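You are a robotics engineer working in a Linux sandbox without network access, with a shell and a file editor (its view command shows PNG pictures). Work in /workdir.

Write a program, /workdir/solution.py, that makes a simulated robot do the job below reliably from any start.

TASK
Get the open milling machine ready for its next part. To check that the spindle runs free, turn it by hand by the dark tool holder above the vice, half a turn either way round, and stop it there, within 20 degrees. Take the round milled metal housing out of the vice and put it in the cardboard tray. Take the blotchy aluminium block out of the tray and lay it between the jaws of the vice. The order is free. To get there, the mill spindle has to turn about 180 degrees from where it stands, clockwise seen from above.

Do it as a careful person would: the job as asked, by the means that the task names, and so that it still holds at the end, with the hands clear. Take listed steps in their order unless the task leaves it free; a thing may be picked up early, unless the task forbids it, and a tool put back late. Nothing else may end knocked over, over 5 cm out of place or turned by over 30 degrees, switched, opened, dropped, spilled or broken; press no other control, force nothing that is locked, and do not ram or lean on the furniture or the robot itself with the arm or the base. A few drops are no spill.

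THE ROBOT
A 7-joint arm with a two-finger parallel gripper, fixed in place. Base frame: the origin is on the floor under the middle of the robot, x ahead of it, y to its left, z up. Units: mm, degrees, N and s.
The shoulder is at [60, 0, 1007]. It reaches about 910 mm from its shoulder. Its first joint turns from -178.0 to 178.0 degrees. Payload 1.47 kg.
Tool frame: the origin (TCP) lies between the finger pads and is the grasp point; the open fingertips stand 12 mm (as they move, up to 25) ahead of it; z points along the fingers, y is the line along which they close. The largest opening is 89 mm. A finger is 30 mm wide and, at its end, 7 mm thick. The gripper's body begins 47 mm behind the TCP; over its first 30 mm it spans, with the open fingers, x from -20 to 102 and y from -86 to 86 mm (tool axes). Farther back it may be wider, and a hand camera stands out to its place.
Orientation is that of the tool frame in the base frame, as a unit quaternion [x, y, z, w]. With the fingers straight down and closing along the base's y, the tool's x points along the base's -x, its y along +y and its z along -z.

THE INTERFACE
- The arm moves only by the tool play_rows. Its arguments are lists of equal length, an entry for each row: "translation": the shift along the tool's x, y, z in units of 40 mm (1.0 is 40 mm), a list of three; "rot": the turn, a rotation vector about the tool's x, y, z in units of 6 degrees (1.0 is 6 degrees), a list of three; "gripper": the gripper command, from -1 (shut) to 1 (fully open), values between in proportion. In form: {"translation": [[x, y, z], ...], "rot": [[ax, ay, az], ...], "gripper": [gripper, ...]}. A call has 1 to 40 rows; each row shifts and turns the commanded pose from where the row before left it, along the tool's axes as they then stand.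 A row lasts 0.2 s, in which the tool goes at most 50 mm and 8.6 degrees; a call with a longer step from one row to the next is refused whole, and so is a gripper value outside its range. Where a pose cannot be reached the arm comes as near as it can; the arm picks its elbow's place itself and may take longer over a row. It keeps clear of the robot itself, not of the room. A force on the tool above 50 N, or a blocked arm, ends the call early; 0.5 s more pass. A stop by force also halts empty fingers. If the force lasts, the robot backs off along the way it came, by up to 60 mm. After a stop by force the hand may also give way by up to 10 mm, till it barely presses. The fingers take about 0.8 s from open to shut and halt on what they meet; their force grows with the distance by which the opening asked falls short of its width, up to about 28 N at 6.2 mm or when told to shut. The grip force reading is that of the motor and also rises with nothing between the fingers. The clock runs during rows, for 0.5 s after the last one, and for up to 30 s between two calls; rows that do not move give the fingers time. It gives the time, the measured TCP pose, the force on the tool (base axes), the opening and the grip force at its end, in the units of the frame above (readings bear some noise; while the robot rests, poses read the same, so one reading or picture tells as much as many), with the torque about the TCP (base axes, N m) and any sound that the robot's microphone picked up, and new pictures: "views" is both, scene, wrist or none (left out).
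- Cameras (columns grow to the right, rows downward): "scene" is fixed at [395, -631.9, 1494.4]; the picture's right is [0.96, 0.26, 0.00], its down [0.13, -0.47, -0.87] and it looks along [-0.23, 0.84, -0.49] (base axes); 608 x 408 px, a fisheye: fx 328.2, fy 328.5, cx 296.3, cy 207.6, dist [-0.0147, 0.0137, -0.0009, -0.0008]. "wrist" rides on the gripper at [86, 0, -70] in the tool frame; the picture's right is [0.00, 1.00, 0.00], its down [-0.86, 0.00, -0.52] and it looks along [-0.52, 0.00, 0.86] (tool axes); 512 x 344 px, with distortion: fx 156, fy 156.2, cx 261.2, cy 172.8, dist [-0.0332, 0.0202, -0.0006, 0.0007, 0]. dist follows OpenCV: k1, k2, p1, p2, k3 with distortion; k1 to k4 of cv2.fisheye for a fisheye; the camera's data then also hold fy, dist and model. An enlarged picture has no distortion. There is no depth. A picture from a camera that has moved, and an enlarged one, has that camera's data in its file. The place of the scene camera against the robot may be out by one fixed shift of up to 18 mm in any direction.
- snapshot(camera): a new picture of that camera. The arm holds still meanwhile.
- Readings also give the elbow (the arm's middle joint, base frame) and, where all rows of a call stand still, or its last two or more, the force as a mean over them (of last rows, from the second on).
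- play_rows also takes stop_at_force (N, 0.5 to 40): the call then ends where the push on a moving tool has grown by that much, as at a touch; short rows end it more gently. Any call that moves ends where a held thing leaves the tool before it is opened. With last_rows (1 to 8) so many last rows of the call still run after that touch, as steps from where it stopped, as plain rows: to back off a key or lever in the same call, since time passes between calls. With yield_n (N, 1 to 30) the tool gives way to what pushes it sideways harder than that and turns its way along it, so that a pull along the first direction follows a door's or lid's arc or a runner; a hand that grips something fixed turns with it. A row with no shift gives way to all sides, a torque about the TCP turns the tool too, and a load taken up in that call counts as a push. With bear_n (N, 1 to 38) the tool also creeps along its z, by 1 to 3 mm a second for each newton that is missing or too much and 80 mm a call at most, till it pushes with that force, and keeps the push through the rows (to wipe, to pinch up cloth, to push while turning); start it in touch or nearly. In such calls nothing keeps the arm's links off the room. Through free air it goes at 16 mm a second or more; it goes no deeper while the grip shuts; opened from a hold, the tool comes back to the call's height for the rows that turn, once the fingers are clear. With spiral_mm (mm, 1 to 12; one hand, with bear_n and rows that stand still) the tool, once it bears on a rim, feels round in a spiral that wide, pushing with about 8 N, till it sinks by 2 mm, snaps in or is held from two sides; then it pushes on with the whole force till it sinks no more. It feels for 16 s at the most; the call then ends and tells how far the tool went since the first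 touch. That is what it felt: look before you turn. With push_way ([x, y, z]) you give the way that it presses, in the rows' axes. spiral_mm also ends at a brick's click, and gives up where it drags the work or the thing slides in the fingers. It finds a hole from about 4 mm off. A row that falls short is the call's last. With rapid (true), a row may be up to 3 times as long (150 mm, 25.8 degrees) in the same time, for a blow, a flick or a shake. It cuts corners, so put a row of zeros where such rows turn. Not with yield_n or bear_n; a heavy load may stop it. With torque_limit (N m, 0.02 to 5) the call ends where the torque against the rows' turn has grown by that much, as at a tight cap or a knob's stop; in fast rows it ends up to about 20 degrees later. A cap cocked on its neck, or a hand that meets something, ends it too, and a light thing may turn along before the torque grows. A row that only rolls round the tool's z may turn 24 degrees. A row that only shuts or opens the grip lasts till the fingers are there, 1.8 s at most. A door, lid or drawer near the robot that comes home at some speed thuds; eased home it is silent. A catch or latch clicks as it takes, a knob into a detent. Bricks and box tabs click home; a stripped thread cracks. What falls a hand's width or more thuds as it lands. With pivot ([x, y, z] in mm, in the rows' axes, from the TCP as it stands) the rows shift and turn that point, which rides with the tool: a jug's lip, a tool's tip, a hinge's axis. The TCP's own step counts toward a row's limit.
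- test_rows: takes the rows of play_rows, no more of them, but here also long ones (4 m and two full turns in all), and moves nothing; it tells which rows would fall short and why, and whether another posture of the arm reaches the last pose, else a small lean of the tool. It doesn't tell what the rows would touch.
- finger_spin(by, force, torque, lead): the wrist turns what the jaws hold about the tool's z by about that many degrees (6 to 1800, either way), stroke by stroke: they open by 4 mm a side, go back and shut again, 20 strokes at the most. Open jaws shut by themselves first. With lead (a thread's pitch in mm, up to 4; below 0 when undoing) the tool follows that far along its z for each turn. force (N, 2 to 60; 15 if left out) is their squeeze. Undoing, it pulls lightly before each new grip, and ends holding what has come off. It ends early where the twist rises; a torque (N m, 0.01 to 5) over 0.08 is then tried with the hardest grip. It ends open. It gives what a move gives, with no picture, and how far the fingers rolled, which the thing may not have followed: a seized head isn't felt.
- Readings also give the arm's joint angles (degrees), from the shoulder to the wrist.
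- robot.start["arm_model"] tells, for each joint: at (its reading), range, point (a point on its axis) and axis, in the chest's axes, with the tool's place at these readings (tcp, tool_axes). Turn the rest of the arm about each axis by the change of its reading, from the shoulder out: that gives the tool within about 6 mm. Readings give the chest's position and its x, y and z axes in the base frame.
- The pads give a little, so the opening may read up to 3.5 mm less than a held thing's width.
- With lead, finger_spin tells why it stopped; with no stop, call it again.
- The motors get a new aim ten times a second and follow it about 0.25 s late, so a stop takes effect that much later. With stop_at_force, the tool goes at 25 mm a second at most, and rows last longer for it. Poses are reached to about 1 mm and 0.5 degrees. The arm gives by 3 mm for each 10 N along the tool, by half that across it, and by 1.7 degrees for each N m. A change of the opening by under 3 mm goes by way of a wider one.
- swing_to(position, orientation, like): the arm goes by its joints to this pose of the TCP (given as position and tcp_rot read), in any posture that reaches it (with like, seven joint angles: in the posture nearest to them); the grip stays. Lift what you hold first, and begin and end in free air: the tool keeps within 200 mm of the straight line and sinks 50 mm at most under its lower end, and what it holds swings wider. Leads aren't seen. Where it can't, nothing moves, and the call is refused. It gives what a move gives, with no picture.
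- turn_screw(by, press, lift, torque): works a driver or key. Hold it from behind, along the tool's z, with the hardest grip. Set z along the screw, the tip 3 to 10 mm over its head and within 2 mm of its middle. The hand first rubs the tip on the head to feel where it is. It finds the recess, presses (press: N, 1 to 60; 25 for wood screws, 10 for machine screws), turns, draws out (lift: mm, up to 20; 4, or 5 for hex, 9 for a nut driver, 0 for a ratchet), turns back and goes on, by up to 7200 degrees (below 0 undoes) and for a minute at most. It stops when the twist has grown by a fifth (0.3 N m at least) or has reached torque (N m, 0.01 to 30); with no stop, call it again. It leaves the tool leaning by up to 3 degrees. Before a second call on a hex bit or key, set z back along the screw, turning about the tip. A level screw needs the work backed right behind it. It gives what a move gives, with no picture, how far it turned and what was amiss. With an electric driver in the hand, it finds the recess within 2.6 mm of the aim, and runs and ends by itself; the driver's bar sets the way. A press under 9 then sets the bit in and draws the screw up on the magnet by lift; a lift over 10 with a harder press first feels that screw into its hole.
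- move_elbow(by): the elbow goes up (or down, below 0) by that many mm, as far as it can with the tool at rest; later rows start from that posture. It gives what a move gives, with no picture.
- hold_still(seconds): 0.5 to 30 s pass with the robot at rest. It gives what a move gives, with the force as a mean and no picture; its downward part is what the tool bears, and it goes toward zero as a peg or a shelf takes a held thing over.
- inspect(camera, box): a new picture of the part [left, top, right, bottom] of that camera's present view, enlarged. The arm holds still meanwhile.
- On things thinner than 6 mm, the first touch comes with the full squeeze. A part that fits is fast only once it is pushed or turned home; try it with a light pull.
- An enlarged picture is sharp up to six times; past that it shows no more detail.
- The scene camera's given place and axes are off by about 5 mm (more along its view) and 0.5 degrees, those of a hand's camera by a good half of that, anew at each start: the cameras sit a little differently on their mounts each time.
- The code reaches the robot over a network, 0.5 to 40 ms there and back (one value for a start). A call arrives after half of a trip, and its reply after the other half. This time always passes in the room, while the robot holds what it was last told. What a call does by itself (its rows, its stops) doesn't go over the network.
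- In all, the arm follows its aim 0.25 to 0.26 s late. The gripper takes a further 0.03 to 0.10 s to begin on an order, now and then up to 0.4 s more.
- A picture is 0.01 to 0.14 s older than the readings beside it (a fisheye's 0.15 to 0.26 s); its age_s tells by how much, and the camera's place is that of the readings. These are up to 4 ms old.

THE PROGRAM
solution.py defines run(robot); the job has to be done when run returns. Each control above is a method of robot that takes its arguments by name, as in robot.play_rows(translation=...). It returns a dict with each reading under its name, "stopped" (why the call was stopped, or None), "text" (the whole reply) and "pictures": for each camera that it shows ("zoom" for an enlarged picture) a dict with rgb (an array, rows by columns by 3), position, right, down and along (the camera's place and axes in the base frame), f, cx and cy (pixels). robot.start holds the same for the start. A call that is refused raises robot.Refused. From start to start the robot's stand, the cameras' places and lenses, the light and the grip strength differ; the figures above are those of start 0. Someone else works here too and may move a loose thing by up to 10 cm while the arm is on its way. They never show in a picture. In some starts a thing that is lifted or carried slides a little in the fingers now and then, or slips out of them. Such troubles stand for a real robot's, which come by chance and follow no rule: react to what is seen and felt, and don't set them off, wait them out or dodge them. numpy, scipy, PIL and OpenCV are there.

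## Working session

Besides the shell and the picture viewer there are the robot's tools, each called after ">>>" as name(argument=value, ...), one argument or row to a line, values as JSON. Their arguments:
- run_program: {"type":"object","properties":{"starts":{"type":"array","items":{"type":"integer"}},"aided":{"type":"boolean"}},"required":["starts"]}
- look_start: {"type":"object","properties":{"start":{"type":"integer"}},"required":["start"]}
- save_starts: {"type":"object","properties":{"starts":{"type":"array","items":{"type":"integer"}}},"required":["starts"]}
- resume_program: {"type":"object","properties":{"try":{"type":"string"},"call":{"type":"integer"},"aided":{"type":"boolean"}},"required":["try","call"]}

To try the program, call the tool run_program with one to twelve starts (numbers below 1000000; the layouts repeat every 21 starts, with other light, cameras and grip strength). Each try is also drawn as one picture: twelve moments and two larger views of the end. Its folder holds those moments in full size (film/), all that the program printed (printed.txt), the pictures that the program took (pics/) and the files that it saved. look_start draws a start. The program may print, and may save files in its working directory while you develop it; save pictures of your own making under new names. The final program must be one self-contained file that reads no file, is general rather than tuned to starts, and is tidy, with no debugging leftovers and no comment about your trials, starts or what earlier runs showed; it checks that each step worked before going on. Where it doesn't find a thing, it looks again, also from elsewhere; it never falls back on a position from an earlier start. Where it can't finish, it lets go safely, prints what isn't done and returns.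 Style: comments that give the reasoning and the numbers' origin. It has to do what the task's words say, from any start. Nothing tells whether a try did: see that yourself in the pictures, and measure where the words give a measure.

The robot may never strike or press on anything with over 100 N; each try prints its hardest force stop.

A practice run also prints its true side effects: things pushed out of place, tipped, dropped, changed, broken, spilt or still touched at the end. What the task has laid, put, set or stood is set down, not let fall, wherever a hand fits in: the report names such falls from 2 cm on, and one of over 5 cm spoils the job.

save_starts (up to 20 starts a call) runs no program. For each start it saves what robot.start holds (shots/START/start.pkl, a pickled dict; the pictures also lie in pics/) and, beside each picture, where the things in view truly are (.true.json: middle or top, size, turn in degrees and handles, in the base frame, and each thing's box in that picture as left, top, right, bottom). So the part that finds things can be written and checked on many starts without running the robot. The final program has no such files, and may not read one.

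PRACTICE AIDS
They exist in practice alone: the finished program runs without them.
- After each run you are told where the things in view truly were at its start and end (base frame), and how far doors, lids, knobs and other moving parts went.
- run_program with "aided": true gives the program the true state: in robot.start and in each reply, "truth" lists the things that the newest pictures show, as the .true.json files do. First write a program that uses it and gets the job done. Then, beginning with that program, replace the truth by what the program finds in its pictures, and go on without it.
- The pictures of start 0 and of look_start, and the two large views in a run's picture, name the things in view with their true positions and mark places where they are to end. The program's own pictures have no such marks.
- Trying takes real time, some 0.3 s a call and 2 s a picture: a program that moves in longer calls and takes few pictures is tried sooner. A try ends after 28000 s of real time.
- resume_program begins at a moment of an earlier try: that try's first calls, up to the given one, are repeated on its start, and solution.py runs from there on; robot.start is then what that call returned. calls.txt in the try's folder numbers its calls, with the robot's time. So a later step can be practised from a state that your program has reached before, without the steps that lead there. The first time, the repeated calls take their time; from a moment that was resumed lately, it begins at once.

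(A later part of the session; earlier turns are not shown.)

```bash
cd /workdir && cat build.sh && wc -l src/*.py && cat src/a_head.py src/b_vice.py
```

```text
#!/bin/bash
cd /workdir; cat src/[a-y]_*.py > core.py
  192 src/a_head.py
  124 src/b_vice.py
  134 src/c_parts.py
  102 src/d_other.py
  125 src/e_arm.py
  457 src/f_job.py
 1134 total
"""Get the milling machine ready: turn the spindle, unload the vice, load it.

Everything is found with the hand camera.  Lengths are in mm and angles in
degrees, in the base frame unless said otherwise.  The sizes below describe the
things themselves and serve to recognise them; no place is assumed.
"""
from dataclasses import dataclass
from itertools import product

import cv2
import numpy as np
from scipy import fft, ndimage
from scipy.optimize import least_squares
from scipy.spatial.transform import Rotation

UP = np.array([0.0, 0.0, 1.0])

# The vice, in its own frame: origin on the bed midway between the jaws, first
# axis from the fixed jaw to the moving one, second axis to the left.
JAW_GAP, JAW_WIDTH, JAW_HEIGHT = 70.0, 100.0, 10.0
FIXED_JAW_DEPTH, MOVING_JAW_DEPTH = 36.0, 42.0
SCREW_SPACING, SCREW_RADIUS = 60.0, 4.5     # two dark hex sockets in the fixed jaw
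SCREW_SETBACK = 52.0                        # from the middle of the gap
WORK_HEIGHTS = (820.0, 1060.0)              # range in which a work surface is sought

TRAY_WIDTH, TRAY_DEPTH = 200.0, 49.0       # inside
CUTTER_RADIUS, FLUTES, FLUTE_LEAD = 5.0, 3, 54.4    # a 30 degree helix advances 54.4 mm a turn
NUT_RADIUS, NUT_GRIP_HEIGHT = 20.0, 15.0    # the tool holder's lowest ring, 25 mm high
FAINT_EDGE = 0.05                           # an edge changes the brightness by 5 % a mm or more


class Trouble(Exception):
    """A step that cannot be completed."""


class Slipped(Trouble):
    """The part has left the fingers."""


# ---------------------------------------------------------------- geometry

def heading(azimuth):
    """Level unit vector that points towards an azimuth."""
    a = np.radians(azimuth)
    return np.array([np.cos(a), np.sin(a), 0.0])


def azimuth_of(vector):
    return float(np.degrees(np.arctan2(vector[1], vector[0])))


def wrap(angle, period=360.0):
    return (angle + period / 2) % period - period / 2


def turn(rotation_vector):
    """Rotation matrix of a rotation vector in degrees."""
    return Rotation.from_rotvec(rotation_vector, degrees=True).as_matrix()


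def turn_between(first, second):
    """Rotation vector (degrees, in the first frame's axes) from one frame to another."""
    return Rotation.from_matrix(first.T @ second).as_rotvec(degrees=True)


def pointing(azimuth, lean):
    """Tool axes: fingers leaning from straight down towards an azimuth, camera on top."""
    c, s = np.cos(np.radians(lean)), np.sin(np.radians(lean))
    x, z = heading(azimuth) * c + UP * s, heading(azimuth) * s - UP * c
    return np.column_stack([x, np.cross(z, x), z])


@dataclass
class Frame:
    """A place with a set of axes."""
    origin: np.ndarray
    axes: np.ndarray

    @classmethod
    def level(cls, origin, azimuth):
        return cls(np.array(origin, float), turn(UP * azimuth))

    @property
    def azimuth(self):
        return azimuth_of(self.axes[:, 0])

    def at(self, *local):
        """Base coordinates of one point given as x, y, z or of an array of points."""
        local = np.asarray(local if len(local) == 3 else local[0], float)
        return self.origin + local @ self.axes.T

    def local(self, points):
        return (np.asarray(points, float) - self.origin) @ self.axes

    def moved(self, shift):
        return Frame(self.origin + shift, self.axes)

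    def at_height(self, height):
        return self.moved(UP * (height - self.origin[2]))

    def swung(self, centre, angle):
        """The frame turned about the upright line through a point."""
        return Frame(centre + turn(UP * angle) @ (self.origin - centre), turn(UP * angle) @ self.axes)


# ---------------------------------------------------------------- pictures

class View:
    """A picture with its camera, corrected by the mount's error (shift, then turn)."""

    def __init__(self, picture, mount_error=np.zeros(6)):
        self.picture = picture
        self.rgb = picture["rgb"]
        axes = np.column_stack([picture[name] for name in ("right", "down", "along")])
        self.position = np.asarray(picture["position"], float) + axes @ mount_error[:3]
        self.axes = axes @ turn(mount_error[3:])
        self.focal = np.array([picture["f"], picture.get("fy", picture["f"])])
        self.centre = np.array([picture["cx"], picture["cy"]])
        self.dist = np.asarray(picture.get("dist", np.zeros(5)), float)

    def project(self, points):
        """Pixels of points; those over 70 degrees off the axis land outside the picture."""
        local = (np.asarray(points, float) - self.position) @ self.axes
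        seen = local[..., 2] > 0.34 * np.linalg.norm(local, axis=-1)
        x, y = (local[..., i] / np.where(seen, local[..., 2], np.inf) for i in (0, 1))
        k1, k2, p1, p2, k3 = self.dist
        r2 = x * x + y * y
        radial = 1 + r2 * (k1 + r2 * (k2 + r2 * k3))
        bent = np.stack([x * radial + 2 * p1 * x * y + p2 * (r2 + 2 * x * x),
                         y * radial + 2 * p2 * x * y + p1 * (r2 + 2 * y * y)], -1)
        return np.where(seen[..., None], bent * self.focal + self.centre, -1e4)

    def ray(self, pixel):
        ideal = (np.asarray(pixel, float) - self.centre) / self.focal
        x, y = cv2.undistortPoints(ideal.reshape(1, 1, 2), np.eye(3), self.dist).ravel()
        way = self.axes @ [x, y, 1.0]
        return way / np.linalg.norm(way)

    def on_level(self, way, height):
        """Where a line of sight meets the level plane at a height."""
        return self.position + way * (height - self.position[2]) / way[2]

    def sample(self, points, image=None):
        """Values of an image (the picture by default) at a 2-D array of points; NaN outside."""
        image = np.asarray(self.rgb if image is None else image, np.float32)
        pixels = self.project(points).astype(np.float32)
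        values = cv2.remap(image, pixels, None, cv2.INTER_LINEAR, borderMode=cv2.BORDER_REPLICATE)
        size = np.array(image.shape[1::-1])
        values[((pixels < 0) | (pixels > size - 1)).any(-1)] = np.nan
        return values

    def log_colours(self):
        """Logarithms of the colours, in which a contrast is the same in any light."""
        return np.log(self.rgb.astype(np.float32) + 12.0)

    def shade(self):
        return self.log_colours().mean(2)

    def tints(self):
        """Log of red and of green over blue.  Most of the room is grey, so the median is the colour cast."""
        colours = cv2.GaussianBlur(self.log_colours(), (0, 0), 1.0)
        tints = colours[..., :2] - colours[..., 2:]
        return tints - np.median(tints, (0, 1))


class Plan:
    """A square patch of a plane, on which pictures are rectified to true scale."""

    def __init__(self, frame, half, step):
        self.frame, self.step = frame, step
        self.middle = int(half / step)
        ticks = np.arange(-self.middle, self.middle + 1) * step
        x, y = np.meshgrid(ticks, ticks)
        self.points = frame.at(np.stack([x, y, np.zeros_like(x)], -1))

    def place(self, column, row):
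        return self.frame.at((column - self.middle) * self.step, (row - self.middle) * self.step, 0)


def shifted(image, dx, dy):
    """The image's values at an offset from each pixel."""
    move = np.float32([[1, 0, -dx], [0, 1, -dy]])
    return cv2.warpAffine(image, move, image.shape[::-1], borderMode=cv2.BORDER_REPLICATE)


def peaks(score, least, spacing, most):
    """Columns, rows and values of the best local maxima."""
    score = np.nan_to_num(score, nan=-np.inf)
    top = (score >= ndimage.maximum_filter(score, spacing)) & (score > least)
    found = sorted(zip(score[top], *np.nonzero(top)), reverse=True)[:most]
    return [(column, row, value) for value, row, column in found]


# ---------------------------------------------------------------- the vice

def blue_patches(view):
    """Places of blue-grey patches, the likeliest to be the vice's painted body first."""
    rgb = cv2.GaussianBlur(view.rgb.astype(np.float32), (0, 0), 1.5) + 8.0
    blueness = np.log(rgb[..., 2] / rgb[..., 0])
    blueness -= np.median(blueness)          # most of the room is grey: cancels the colour cast
    labels, count = ndimage.label(blueness > 0.16)
    found = []
    for label in range(1, count + 1):
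        rows, columns = np.nonzero(labels == label)
        way = view.ray((columns.mean(), rows.mean()))
        if len(rows) < 20 or way[2] > -0.25:
            continue
        place = view.on_level(way, np.mean(WORK_HEIGHTS))
        distance = np.linalg.norm(place - view.position)
        area = len(rows) * (distance / view.focal[0]) ** 2 * (way @ view.axes[:, 2]) ** 3
        # The body's front shows some 40 cm2 of a dull blue; hoses and screens are more vivid.
        oddness = abs(np.log(area / 4000.0)) + 4 * max(0.0, blueness[rows, columns].mean() - 0.35)
        if distance < 1100 and oddness < 2.5:
            found.append((oddness, place))
    return [place for _, place in sorted(found, key=lambda item: item[0])]


def dark_spots(view, plan):
    """Centres of socket-sized spots that are darker than all their surroundings."""
    shade = cv2.GaussianBlur(view.sample(plan.points, view.shade()), (0, 0), 1.0 / plan.step)
    reach = 1.75 * SCREW_RADIUS / plan.step
    ring = np.min([shifted(shade, *(reach * heading(a)[:2])) for a in range(0, 360, 30)], 0)
    core = cv2.GaussianBlur(shade, (0, 0), 1.5 / plan.step)
    spots = []
    for column, row, _ in peaks(ring - core, 0.1, int(reach), 30):
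        # The centroid of what is darker than halfway gives a fraction of a pixel.
        ys, xs = np.mgrid[-int(reach):int(reach) + 1, -int(reach):int(reach) + 1]
        patch = cv2.getRectSubPix(shade, xs.shape, (float(column), float(row)))
        depth = (ring[row, column] - patch) / (ring[row, column] - core[row, column])
        weight = np.clip(np.nan_to_num(2 * depth - 0.5), 0, 1) * (np.hypot(xs, ys) <= reach)
        if weight.sum() > 0:
            spots.append(plan.place(column + np.average(xs, weights=weight),
                                    row + np.average(ys, weights=weight)))
    return spots


def vice_from_screws(left, right):
    frame = Frame.level((left + right) / 2, azimuth_of(left - right) - 90)
    return Frame(frame.at(SCREW_SETBACK, 0, -JAW_HEIGHT), frame.axes)


def screws_of(vice):
    return vice.at([[-SCREW_SETBACK, side * SCREW_SPACING / 2, JAW_HEIGHT] for side in (1, -1)])


def jaw_likeness(view, shade, vice):
    """How much a supposed vice looks like one, from 0 to 1."""
    # The fixed jaw's top is plain but for two solid dark sockets; lettering has no such look.
    plan = Plan(Frame(screws_of(vice).mean(0), vice.axes), 45, 1.0)
    values = view.sample(plan.points, shade)
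    x, y, _ = np.moveaxis(plan.frame.local(plan.points), -1, 0)
    from_socket = np.hypot(x, np.abs(y) - SCREW_SPACING / 2) / SCREW_RADIUS
    top = (x > -14) & (x < 6) & (from_socket > 2)       # a part in the vice may overlap the rest
    roughness = np.percentile(np.hypot(*np.gradient(values))[top], 90)
    contrast = (np.percentile(values[(from_socket > 1.5) & (from_socket < 2)], 10)
                - np.percentile(values[from_socket < 0.5], 90))
    jaw_likeness.dbg = roughness, contrast
    if not contrast > 6 * roughness:
        return 0.0

    # Both jaws' outlines show within 3 mm of where they belong.
    gap, side = JAW_GAP / 2, JAW_WIDTH / 2
    front, back = -gap - FIXED_JAW_DEPTH, gap + MOVING_JAW_DEPTH
    lines = [((x, -side), (x, side), 0) for x in (front, -gap, gap)]
    lines += [((x0, y), (x1, y), 1) for y in (-side, side) for x0, x1 in ((front, -gap), (gap, back))]
    offsets, support = np.arange(-3.5, 3.6, 0.5), []
    for start, end, across in lines:
        line = np.linspace(vice.at(*start, JAW_HEIGHT), vice.at(*end, JAW_HEIGHT), 16)
        profiles = view.sample(line[:, None] + offsets[:, None] * vice.axes[:, across], shade)
        support.append(np.abs(np.median(np.nan_to_num(np.gradient(profiles, offsets, axis=1)), 0)).max())
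    return float(np.mean(np.clip(np.array(support) / FAINT_EDGE, 0, 1)))


def find_vice(view, near, half, height_range):
    """The vice and its two screws' pixels, sought within half a width of a point, or None.

    Rectified on any level plane, the screws show as two dark spots; their known
    spacing then gives the true height.  The fixed jaw faces the robot.
    """
    spots = dark_spots(view, Plan(Frame.level(near, 0), half, half / 250))
    shade, best, best_score = view.shade(), None, 0.3
    for i, first in enumerate(spots):
        for second in spots[:i]:
            scale = SCREW_SPACING / np.linalg.norm(first - second)
            left, right = (view.position + (spot - view.position) * scale for spot in (first, second))
            if not height_range[0] < left[2] < height_range[1]:
                continue
            if np.cross(right, left)[2] < 0:
                left, right = right, left
            vice = vice_from_screws(left, right)
            score = jaw_likeness(view, shade, vice)
            if score > best_score:
                best, best_score = (vice, view.project([left, right])), score
                find_vice.dbg = jaw_likeness.dbg
    find_vice.score = best_score
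    return best


def calibrate(sightings, vice):
    """Fit the vice's place and the camera mount's error to the screws as seen from several sides."""
    def unpack(x):
        return Frame.level(vice.origin + x[:3], vice.azimuth + x[3]), x[4:]

    def misfit(x):
        frame, error = unpack(x)
        screws, terms = screws_of(frame), []
        for picture, pixels in sightings:
            view = View(picture, error)
            mm_per_pixel = np.linalg.norm(screws[0] - view.position) / view.focal[0]
            terms.append((view.project(screws) - pixels).ravel() * mm_per_pixel / 0.3)
        # A sighting is good to 0.3 mm; the mount is said to be off by about 3 mm and 0.3 degrees.
        return np.concatenate(terms + [error[:3] / 3.0, error[3:] / 0.3])

    fit = least_squares(misfit, np.zeros(10), loss="soft_l1")
    return *unpack(fit.x), 0.3 * float(np.sqrt(np.mean(fit.fun[:-6] ** 2)))
```

```bash
cd /workdir && cat src/c_parts.py src/d_other.py
```

```text
# ---------------------------------------------------------------- the loose parts

def arc(centre, radius, gap=0.0, depth=0.0):
    """Points and normals on a circle about a place on the first axis, with a gap towards the origin's far side."""
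    count = int(np.radians(360 - gap) * radius / 2.5)
    angles = gap / 2 + (360 - gap) * (np.arange(count) + 0.5) / count + (180 if centre else 0)
    normals = np.array([heading(a) for a in angles])
    return np.hstack([np.array([centre, 0, -depth]) + radius * normals, normals])


def sides(half_length, half_width, start, end):
    """Points and normals on a rectangle's sides, from start to end mm beyond each corner."""
    rows = []
    for azimuth, distance, half in zip((0, 90, 180, 270), (half_length, half_width) * 2,
                                       (half_width, half_length) * 2):
        for along in np.arange(half + end, max(half + start, 0), -3.0):
            rows += [np.r_[distance * heading(azimuth) + along * heading(azimuth + way), heading(azimuth)]
                     for way in (90, -90)]
    return np.array(rows)


@dataclass
class Part:
    """A flat part, in a frame whose origin is the middle of its top face."""
    name: str
    height: float
    edges: np.ndarray       # a row of place and normal for each point where an edge shows from above
    blanks: np.ndarray      # the same for points where none should: this rules out chance lines
    symmetry: int           # the least turn that leaves the outline the same
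    least_fit: float        # a fit below this is taken for chance
    grip_step: int          # the hand may come from every so many degrees round the part
    grip_width: float       # the width across which it is best held


# The housing is a cup, 50 mm across, with a bore in its floor and a pierced lug on its side.
# Inside it all edges run round the bore.
HOUSING = Part("housing", 17.0,
               np.vstack([arc(0, 25.2, gap=30), arc(0, 4.9, depth=8.0), arc(34, 7.1, gap=90), arc(34, 4.4)]),
               np.array([np.r_[r * heading(a), heading(a + 90)] for r in range(6, 25, 2) for a in range(r, 360, 20)]),
               symmetry=360, least_fit=0.68, grip_step=10, grip_width=50.4)
# The block is 64 by 56 mm; its top is plain and its edges end at its corners.
BLOCK = Part("block", 19.0, sides(32, 28, -40, -2),
             np.vstack([sides(32, 28, 3, 12)] + [sides(32 - d, 28 - d, -40, 0)[::3] for d in range(4, 24, 3)]),
             symmetry=180, least_fit=0.8, grip_step=90, grip_width=64.0)


def flat(vectors):
    """The first two coordinates as complex numbers."""
    return vectors[:, 0] + 1j * vectors[:, 1]


def edge_field(view, plan):
    """Edges on a plan as complex numbers: the angle is twice the normal's, the size tends to 1."""
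    colours = cv2.GaussianBlur(view.sample(plan.points, view.log_colours()), (0, 0), 0.8 / plan.step)
    down, right = np.gradient(colours, plan.step, axis=(0, 1))
    squares = np.nan_to_num(right + 1j * down) ** 2
    return (squares.mean(2) / (np.abs(squares).mean(2) + FAINT_EDGE ** 2)).astype(np.complex64)


def outline_guesses(view, part, near, half, height_range):
    """Level frames at which a part's outline runs along edges of the picture, the best first."""
    plan = Plan(Frame.level(near, 0), half + 50, 1.0)
    field = edge_field(view, plan)
    spectrum = fft.fft2(field, [fft.next_fast_len(len(field))] * 2)
    marks = np.vstack([part.edges, part.blanks])
    weights = np.r_[np.full(len(part.edges), 1 / len(part.edges)),
                    np.full(len(part.blanks), -0.5 / len(part.blanks))]
    inner = np.linalg.norm(plan.points - near, axis=-1) <= half

    # On the plan, a part that lies nearer to the camera looks larger.  Steps of 3 % in size and
    # 4 degrees in turn keep the outline within the 1 mm or so over which an edge is spread.
    low, high = np.log((view.position[2] - near[2]) / (view.position[2] - np.array(height_range)))
    azimuths, guesses = np.arange(0, part.symmetry, 4), []
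    for scale in np.exp(np.linspace(low, high, 2 + int((high - low) / 0.03))):
        matches = []
        for spin in np.exp(1j * np.radians(azimuths)):
            cells = np.round(flat(marks) * spin * scale / plan.step)
            template = np.zeros_like(spectrum)
            np.add.at(template, (cells.imag.astype(int), cells.real.astype(int)),
                      weights * (flat(marks[:, 3:]) * spin) ** 2)
            matches.append(fft.ifft2(spectrum * fft.fft2(template).conj()).real[:len(field), :len(field)])
        for column, row, value in peaks(np.max(matches, 0) * inner, 0.15, 9, 2):
            origin = view.position + (plan.place(column, row) - view.position) / scale
            azimuth = azimuths[np.argmax([match[row, column] for match in matches])]
            guesses.append((value, Frame.level(origin, azimuth)))
    return [frame for _, frame in sorted(guesses, key=lambda item: -item[0])]


def fit_outline(view, part, frame, outermost):
    """Draw a part's outline onto the nearest edges; gives its frame and how well it fits (up to 1)."""
    colours = cv2.GaussianBlur(view.log_colours(), (0, 0), 1.0)
    for reach in (3.0, 2.5, 2.0, 1.5, 1.2, 1.0, 1.0):
        offsets = np.linspace(-reach, reach, 25)
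        points, normals = frame.at(part.edges[:, :3]), part.edges[:, 3:] @ frame.axes.T
        probes = points[:, None] + offsets[:, None] * normals[:, None]
        slope = np.gradient(view.sample(probes, colours), offsets, axis=1)
        slope = np.nan_to_num(np.sqrt((slope ** 2).mean(2)))
        liking = slope * (1 - 0.5 * (offsets / reach) ** 2)
        if outermost and reach > 1.5:
            crests = slope == ndimage.maximum_filter1d(slope, 3, axis=1, mode="constant", cval=np.inf)
            clear = slope > np.maximum(FAINT_EDGE, 0.4 * slope.max(1, keepdims=True))
            liking = liking + crests * clear * 10 * (offsets + 2 * reach)
        found = np.arange(len(probes)), liking.argmax(1)
        seen = np.clip(slope[found] / FAINT_EDGE - 0.5, 0, 1)

        # Each point belongs in the plane through the camera and the edge found beside it.
        planes = np.cross(probes[found] - view.position, np.cross(frame.axes[:, 2], normals))
        planes /= np.linalg.norm(planes, axis=1, keepdims=True)
        gaps = ((view.position - points) * planes).sum(1)
        weight = seen / (1 + (2 * gaps / reach) ** 2)
        slopes = np.hstack([planes, np.cross(points - frame.origin, planes)]) * weight[:, None]
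        # Tilt shows but weakly from above: lying level counts like an edge 12 mm from the middle.
        levelling = 12.0 * np.cross(frame.axes[:, 2], UP)[:2]
        step = np.linalg.lstsq(np.vstack([slopes, 12.0 * np.eye(6)[3:5], 0.05 * np.eye(6)]),
                               np.r_[gaps * weight, levelling, np.zeros(6)], rcond=None)[0]
        frame = Frame(frame.origin + step[:3], turn(np.degrees(step[3:])) @ frame.axes)

    plan = Plan(frame, 50, 1.0)
    cells = part.blanks[:, 1::-1].T / plan.step + plan.middle
    stray = ndimage.map_coordinates(edge_field(view, plan), cells, order=1) / flat(part.blanks[:, 3:]) ** 2
    return frame, float(np.mean(seen * (np.abs(gaps) < 0.5)) - np.clip(stray.real, 0, 1).mean())


def find_part(view, part, near, half, height_range):
    """The frame of a part whose top is within half a width of a point and in a range of heights."""
    # A rim has two edges close together, so each guess is also fitted to the outermost ones.
    fits = [fit_outline(view, part, guess, outermost)
            for guess in outline_guesses(view, part, near, half, height_range)[:5] for outermost in (False, True)]
    fits = [fit for fit in fits if height_range[0] - 3 < fit[0].origin[2] < height_range[1] + 3]
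    frame, quality = max(fits, key=lambda fit: fit[1], default=(None, 0.0))
    find_part.score = quality
    return frame if quality > part.least_fit else None


# ---------------------------------------------------------------- the tray

@dataclass
class Tray:
    frame: Frame            # origin in the middle of the floor, first axis along it, away from the robot
    length: float           # as far as it was seen

    def holds(self, point):
        along, across, _ = self.frame.local(point)
        return abs(along) < self.length / 2 and abs(across) < TRAY_WIDTH / 2


def cardboard(view, points):
    """Which of the points show the tray's orange-brown inside."""
    tints = np.nan_to_num(view.sample(points, view.tints()))
    return (tints[..., 0] > 0.42) & (tints[..., 1] > 0.22)


def cardboard_patches(view, height):
    """The places on a level plane covered by the largest cardboard patch and by all of them, or None."""
    plan = Plan(Frame.level([*view.position[:2], height], 0), 2.5 * (view.position[2] - height), 2.0)
    # Buttons, hoses and reflections of the same colour are narrower than 14 mm or under 80 cm2.
    labels, _ = ndimage.label(ndimage.binary_opening(cardboard(view, plan.points), np.ones((7, 7))))
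    areas = np.bincount(labels.ravel(), minlength=2)[1:] * plan.step ** 2
    if areas.max() < 8000:
        return None
    return plan.points[labels == areas.argmax() + 1], plan.points[labels > 0]


def find_tray(view, height):
    """The tray in a view from above it, or None; its known width tells the height of its rim."""
    patches = cardboard_patches(view, height)
    if patches is None:
        return None
    centre, (length, width), azimuth = cv2.minAreaRect(patches[0][:, :2].astype(np.float32))
    if width > length:
        length, width, azimuth = width, length, azimuth + 90
    scale = TRAY_WIDTH / width
    if length < 1.15 * width or not 0.6 < scale < 1.6:
        return None
    # The fingers cut the picture of the floor in two: whatever lies in line belongs to it.
    outward = azimuth_of(centre)
    strip = Frame.level([*centre, height], outward + wrap(azimuth - outward, 180))
    along, across, _ = strip.local(patches[1]).T
    along = along[np.abs(across) < 0.4 * width]
    rim = view.position + (strip.at((along.min() + along.max()) / 2, 0, 0) - view.position) * scale
    return Tray(Frame(rim - UP * TRAY_DEPTH, strip.axes), np.ptp(along) * scale)


def free_spot(view, tray):
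    """The place on the tray's middle line that lies farthest from whatever is in it, or None."""
    plan = Plan(tray.frame, tray.length / 2, 2.0)
    inside = (np.abs(tray.frame.local(plan.points)[..., 0]) < tray.length / 2 - 4)
    room = ndimage.distance_transform_edt(cardboard(view, plan.points) & inside)[plan.middle] * plan.step
    # 70 mm all round takes the housing's lug and the open fingers; more is no better than nearness.
    worth = np.minimum(room, 85) - 0.02 * np.linalg.norm(plan.points[plan.middle, :, :2], axis=1)
    return plan.points[plan.middle, worth.argmax()] if room[worth.argmax()] > 70 else None


# ---------------------------------------------------------------- the spindle

@dataclass
class CutterSighting:
    eye: np.ndarray
    way: np.ndarray         # towards where the cutter vanishes behind the tool holder
    turn: float             # counter-clockwise; it repeats with each flute


def sight_cutter(view, near):
    """The golden cutter, sought on an upright plane through a point, or None."""
    facing = heading(azimuth_of(near - view.position))
    plan = Plan(Frame(near, np.column_stack([np.cross(facing, UP), UP, -facing])), 90, 0.25)
    red, green = np.moveaxis(np.nan_to_num(view.sample(plan.points, view.tints())), -1, 0)
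    labels, _ = ndimage.label((green > 0.3) & (red < 1.6 * green))     # the coolant nozzle is redder
    pitch = FLUTE_LEAD / FLUTES
    for label, (rows, _) in enumerate(ndimage.find_objects(labels), 1):
        if (rows.stop - rows.start) * plan.step < pitch + 3:
            continue
        # One pitch of the flutes, from 3 mm below the top: they make the middle line wiggle once.
        depths = np.arange(3, 3 + pitch, plan.step)
        piece = labels[rows.stop - 1 - np.round(depths / plan.step).astype(int)] == label
        if not 0.7 < piece.sum(1).mean() * plan.step / (2 * CUTTER_RADIUS) < 1.4:
            continue
        middles = piece @ np.arange(piece.shape[1]) / piece.sum(1)
        wiggle = np.mean((middles - middles.mean()) * np.exp(-2j * np.pi * depths / pitch))
        top = np.nonzero(labels[:, int(middles.mean())] == label)[0].max()
        way = plan.place(middles.mean(), top) - view.position
        return CutterSighting(view.position, way / np.linalg.norm(way), np.degrees(np.angle(wiggle)) / FLUTES)
    return None


def nut_centre(sightings, near):
    """The middle of the tool holder's nut, on the upright line that the lines of sight meet."""
    across = np.array([heading(azimuth_of(sighting.way) + 90)[:2] for sighting in sightings])
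    offsets = [(sighting.eye - near)[:2] @ normal for sighting, normal in zip(sightings, across)]
    # One view gives no distance; a weak pull towards the first guess stands in for it.
    axis = near[:2] + np.linalg.lstsq(np.vstack([across, 0.03 * np.eye(2)]), np.r_[offsets, 0, 0], rcond=None)[0]
    eye, way = sightings[-1].eye, sightings[-1].way
    lower_edge = eye + way * (np.linalg.norm(axis - eye[:2]) - NUT_RADIUS) / np.linalg.norm(way[:2])
    return np.array([*axis, lower_edge[2] + NUT_GRIP_HEIGHT])
```

```bash
cd /workdir && cat src/e_arm.py
```

```text
# ---------------------------------------------------------------- the arm

FULL_OPENING = 89.0
LEAN = 30.0                 # at this lean the camera looks straight down and the wrist clears the cutter
CAMERA_AHEAD = 39.0         # of the TCP, at that lean
ROW_TIME, ROW_SHIFT, ROW_TURN = 0.2, 40.0, 6.0      # the units of play_rows
# Joints 2 to 6 of two postures in one upright plane: drawn in with the hand hanging, and
# with the hand 370 mm out and leaning.  Both keep the hand low, beneath the spindle's head.
TUCKED, READY = (-50, 0, 130, 0, 100), (-45, 0, 140, 0, 55)


def finger_reach(opening):
    """How far the fingertips stand ahead of the TCP: 12 mm when open, 25 mm when nearly shut."""
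    return 25.0 - 13.0 * ((opening - 18.0) / (FULL_OPENING - 18.0)) ** 2


def hand_shape(opening):
    """Points on the hand's surface, in the tool's axes, after the gripper's given sizes."""
    tip = finger_reach(opening)
    fingers = [(x, side * (opening / 2 + thickness), z)
               for z, outer in zip(np.linspace(tip, -47, 12), np.linspace(7, 42, 12))
               for thickness in (0, outer / 2, outer) for x in (-15, -5, 5, 15) for side in (1, -1)]
    body = [(x, y, z) for x in (-20, 40, 102) for y in np.linspace(-86, 86, 9) for z in (-47, -77)]
    wrist = [(*(55 * heading(a)[:2]), z) for a in range(0, 360, 45) for z in range(-100, -340, -30)]
    return np.array(fingers + body + wrist)


class Arm:
    """Moves the hand along paths, takes its pictures and keeps watch over what it carries."""

    def __init__(self, robot):
        self.robot, self.reading = robot, robot.start
        self.opening, self.carrying = FULL_OPENING, False
        self.chest = Frame(np.array(robot.start["chest position"]), np.array(robot.start["chest axes"]).T)
        self.shoulder = self.chest.at(robot.start["arm_model"]["point"][1])
        self.first_picture, self.mount_error = robot.start["pictures"]["wrist"], np.zeros(6)
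        camera = View(self.first_picture)
        self.mount = Frame(self.pose.local(camera.position), self.pose.axes.T @ camera.axes)

    @property
    def pose(self):
        axes = Rotation.from_quat(self.reading["tcp_rot"]).as_matrix()
        return Frame(np.array(self.reading["position"], float), axes)

    @property
    def width(self):
        return self.reading["grip_width"]

    def bearing(self, point):
        return azimuth_of(point - self.shoulder)

    def reaches(self, pose):
        """Whether the wrist, 300 mm up the hand, lies within the 635 mm of upper arm and forearm."""
        return 200 < np.linalg.norm(pose.at(0, 0, -300) - self.shoulder) < 625

    def swing(self, bearing, posture, roll=0.0):
        """Go by the joints to a posture, so that the rows that follow begin from a known elbow."""
        model, joints = self.robot.start["arm_model"], [bearing, *posture, roll]
        position, axes = np.array(model["tcp"]), np.array(model["tool_axes"]).T
        for angle, at, point, axis in reversed(list(zip(joints, model["at"], model["point"], model["axis"]))):
            rotation = turn(np.array(axis) / np.linalg.norm(axis) * (angle - at))
            position, axes = point + rotation @ (position - point), rotation @ axes
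        try:
            self.reading = self.robot.swing_to(
                position=self.chest.at(position).tolist(), like=[float(angle) for angle in joints],
                orientation=Rotation.from_matrix(self.chest.axes @ axes).as_quat().tolist())
        except self.robot.Refused as refusal:
            raise Trouble(f"a swing was refused: {refusal}") from refusal
        if self.reading["stopped"]:
            raise Trouble(f"a swing was stopped: {self.reading['stopped']}")

    def play(self, rows, **options):
        """Run rows of a shift and a turn each; gives why they were stopped, or None."""
        self.reading = self.robot.play_rows(
            translation=[(shift / ROW_SHIFT).tolist() for shift, _ in rows],
            rot=[(rotation / ROW_TURN).tolist() for _, rotation in rows],
            gripper=[2 * self.opening / FULL_OPENING - 1] * len(rows), **options)
        stopped = self.reading["stopped"]
        if self.carrying and stopped:
            self.reading = self.robot.hold_still(seconds=0.6)      # empty fingers need time to close
        if self.carrying and self.width < 40:                      # either part is 50 mm across or more
            self.carrying = False
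            raise Slipped("the part slipped out of the fingers")
        return stopped

    def move(self, *waypoints, speed=200.0, turn_speed=35.0, touch=None):
        """Go straight from one frame to the next.  With touch (N), tells whether something was met."""
        rows, last = [], self.pose
        for goal in waypoints:
            shift, rotation = last.local(goal.origin), turn_between(last.axes, goal.axes)
            seconds = max(np.linalg.norm(shift) / speed, np.linalg.norm(rotation) / turn_speed)
            count = max(1, int(np.ceil(seconds / ROW_TIME)))
            rows += [(shift @ turn(rotation * i / count) / count, rotation / count) for i in range(count)]
            last = goal
        for first in range(0, len(rows), 40):
            stopped = self.play(rows[first:first + 40], **({"stop_at_force": touch} if touch else {}))
            if stopped and touch:
                return True
            if stopped:
                raise Trouble(f"a move was stopped: {stopped}")
        if np.linalg.norm(self.pose.origin - last.origin) > 10:
            raise Trouble("a move fell short")
        return False

    def grip(self, opening):
        """Set the fingers (0 shuts them with full force) and wait for them; gives their width."""
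        self.opening, self.carrying = opening, False
        self.play([(np.zeros(3), np.zeros(3))] * 3)
        return self.width

    def snapshot(self):
        return View(self.robot.snapshot(camera="wrist")["pictures"]["wrist"], self.mount_error)

    def zoom(self, point, half):
        """An enlarged view that reaches at least half a width round a point."""
        pose, size = self.pose, np.array(self.first_picture["rgb"].shape[1::-1])
        camera = View(dict(self.first_picture, position=pose.at(self.mount.origin),
                           **dict(zip(("right", "down", "along"), (pose.axes @ self.mount.axes).T))))
        depth = max((point - camera.position) @ camera.axes[:, 2], 1.0)
        reach = size * np.clip(half * camera.focal[1] / depth / size[1], 1 / 12, 1 / 2)    # 6 times at most
        middle = np.clip(camera.project(point), reach, size - reach)
        box = [int(edge) for edge in (*(middle - reach), *(middle + reach))]
        return View(self.robot.inspect(camera="wrist", box=box)["pictures"]["zoom"], self.mount_error)
```

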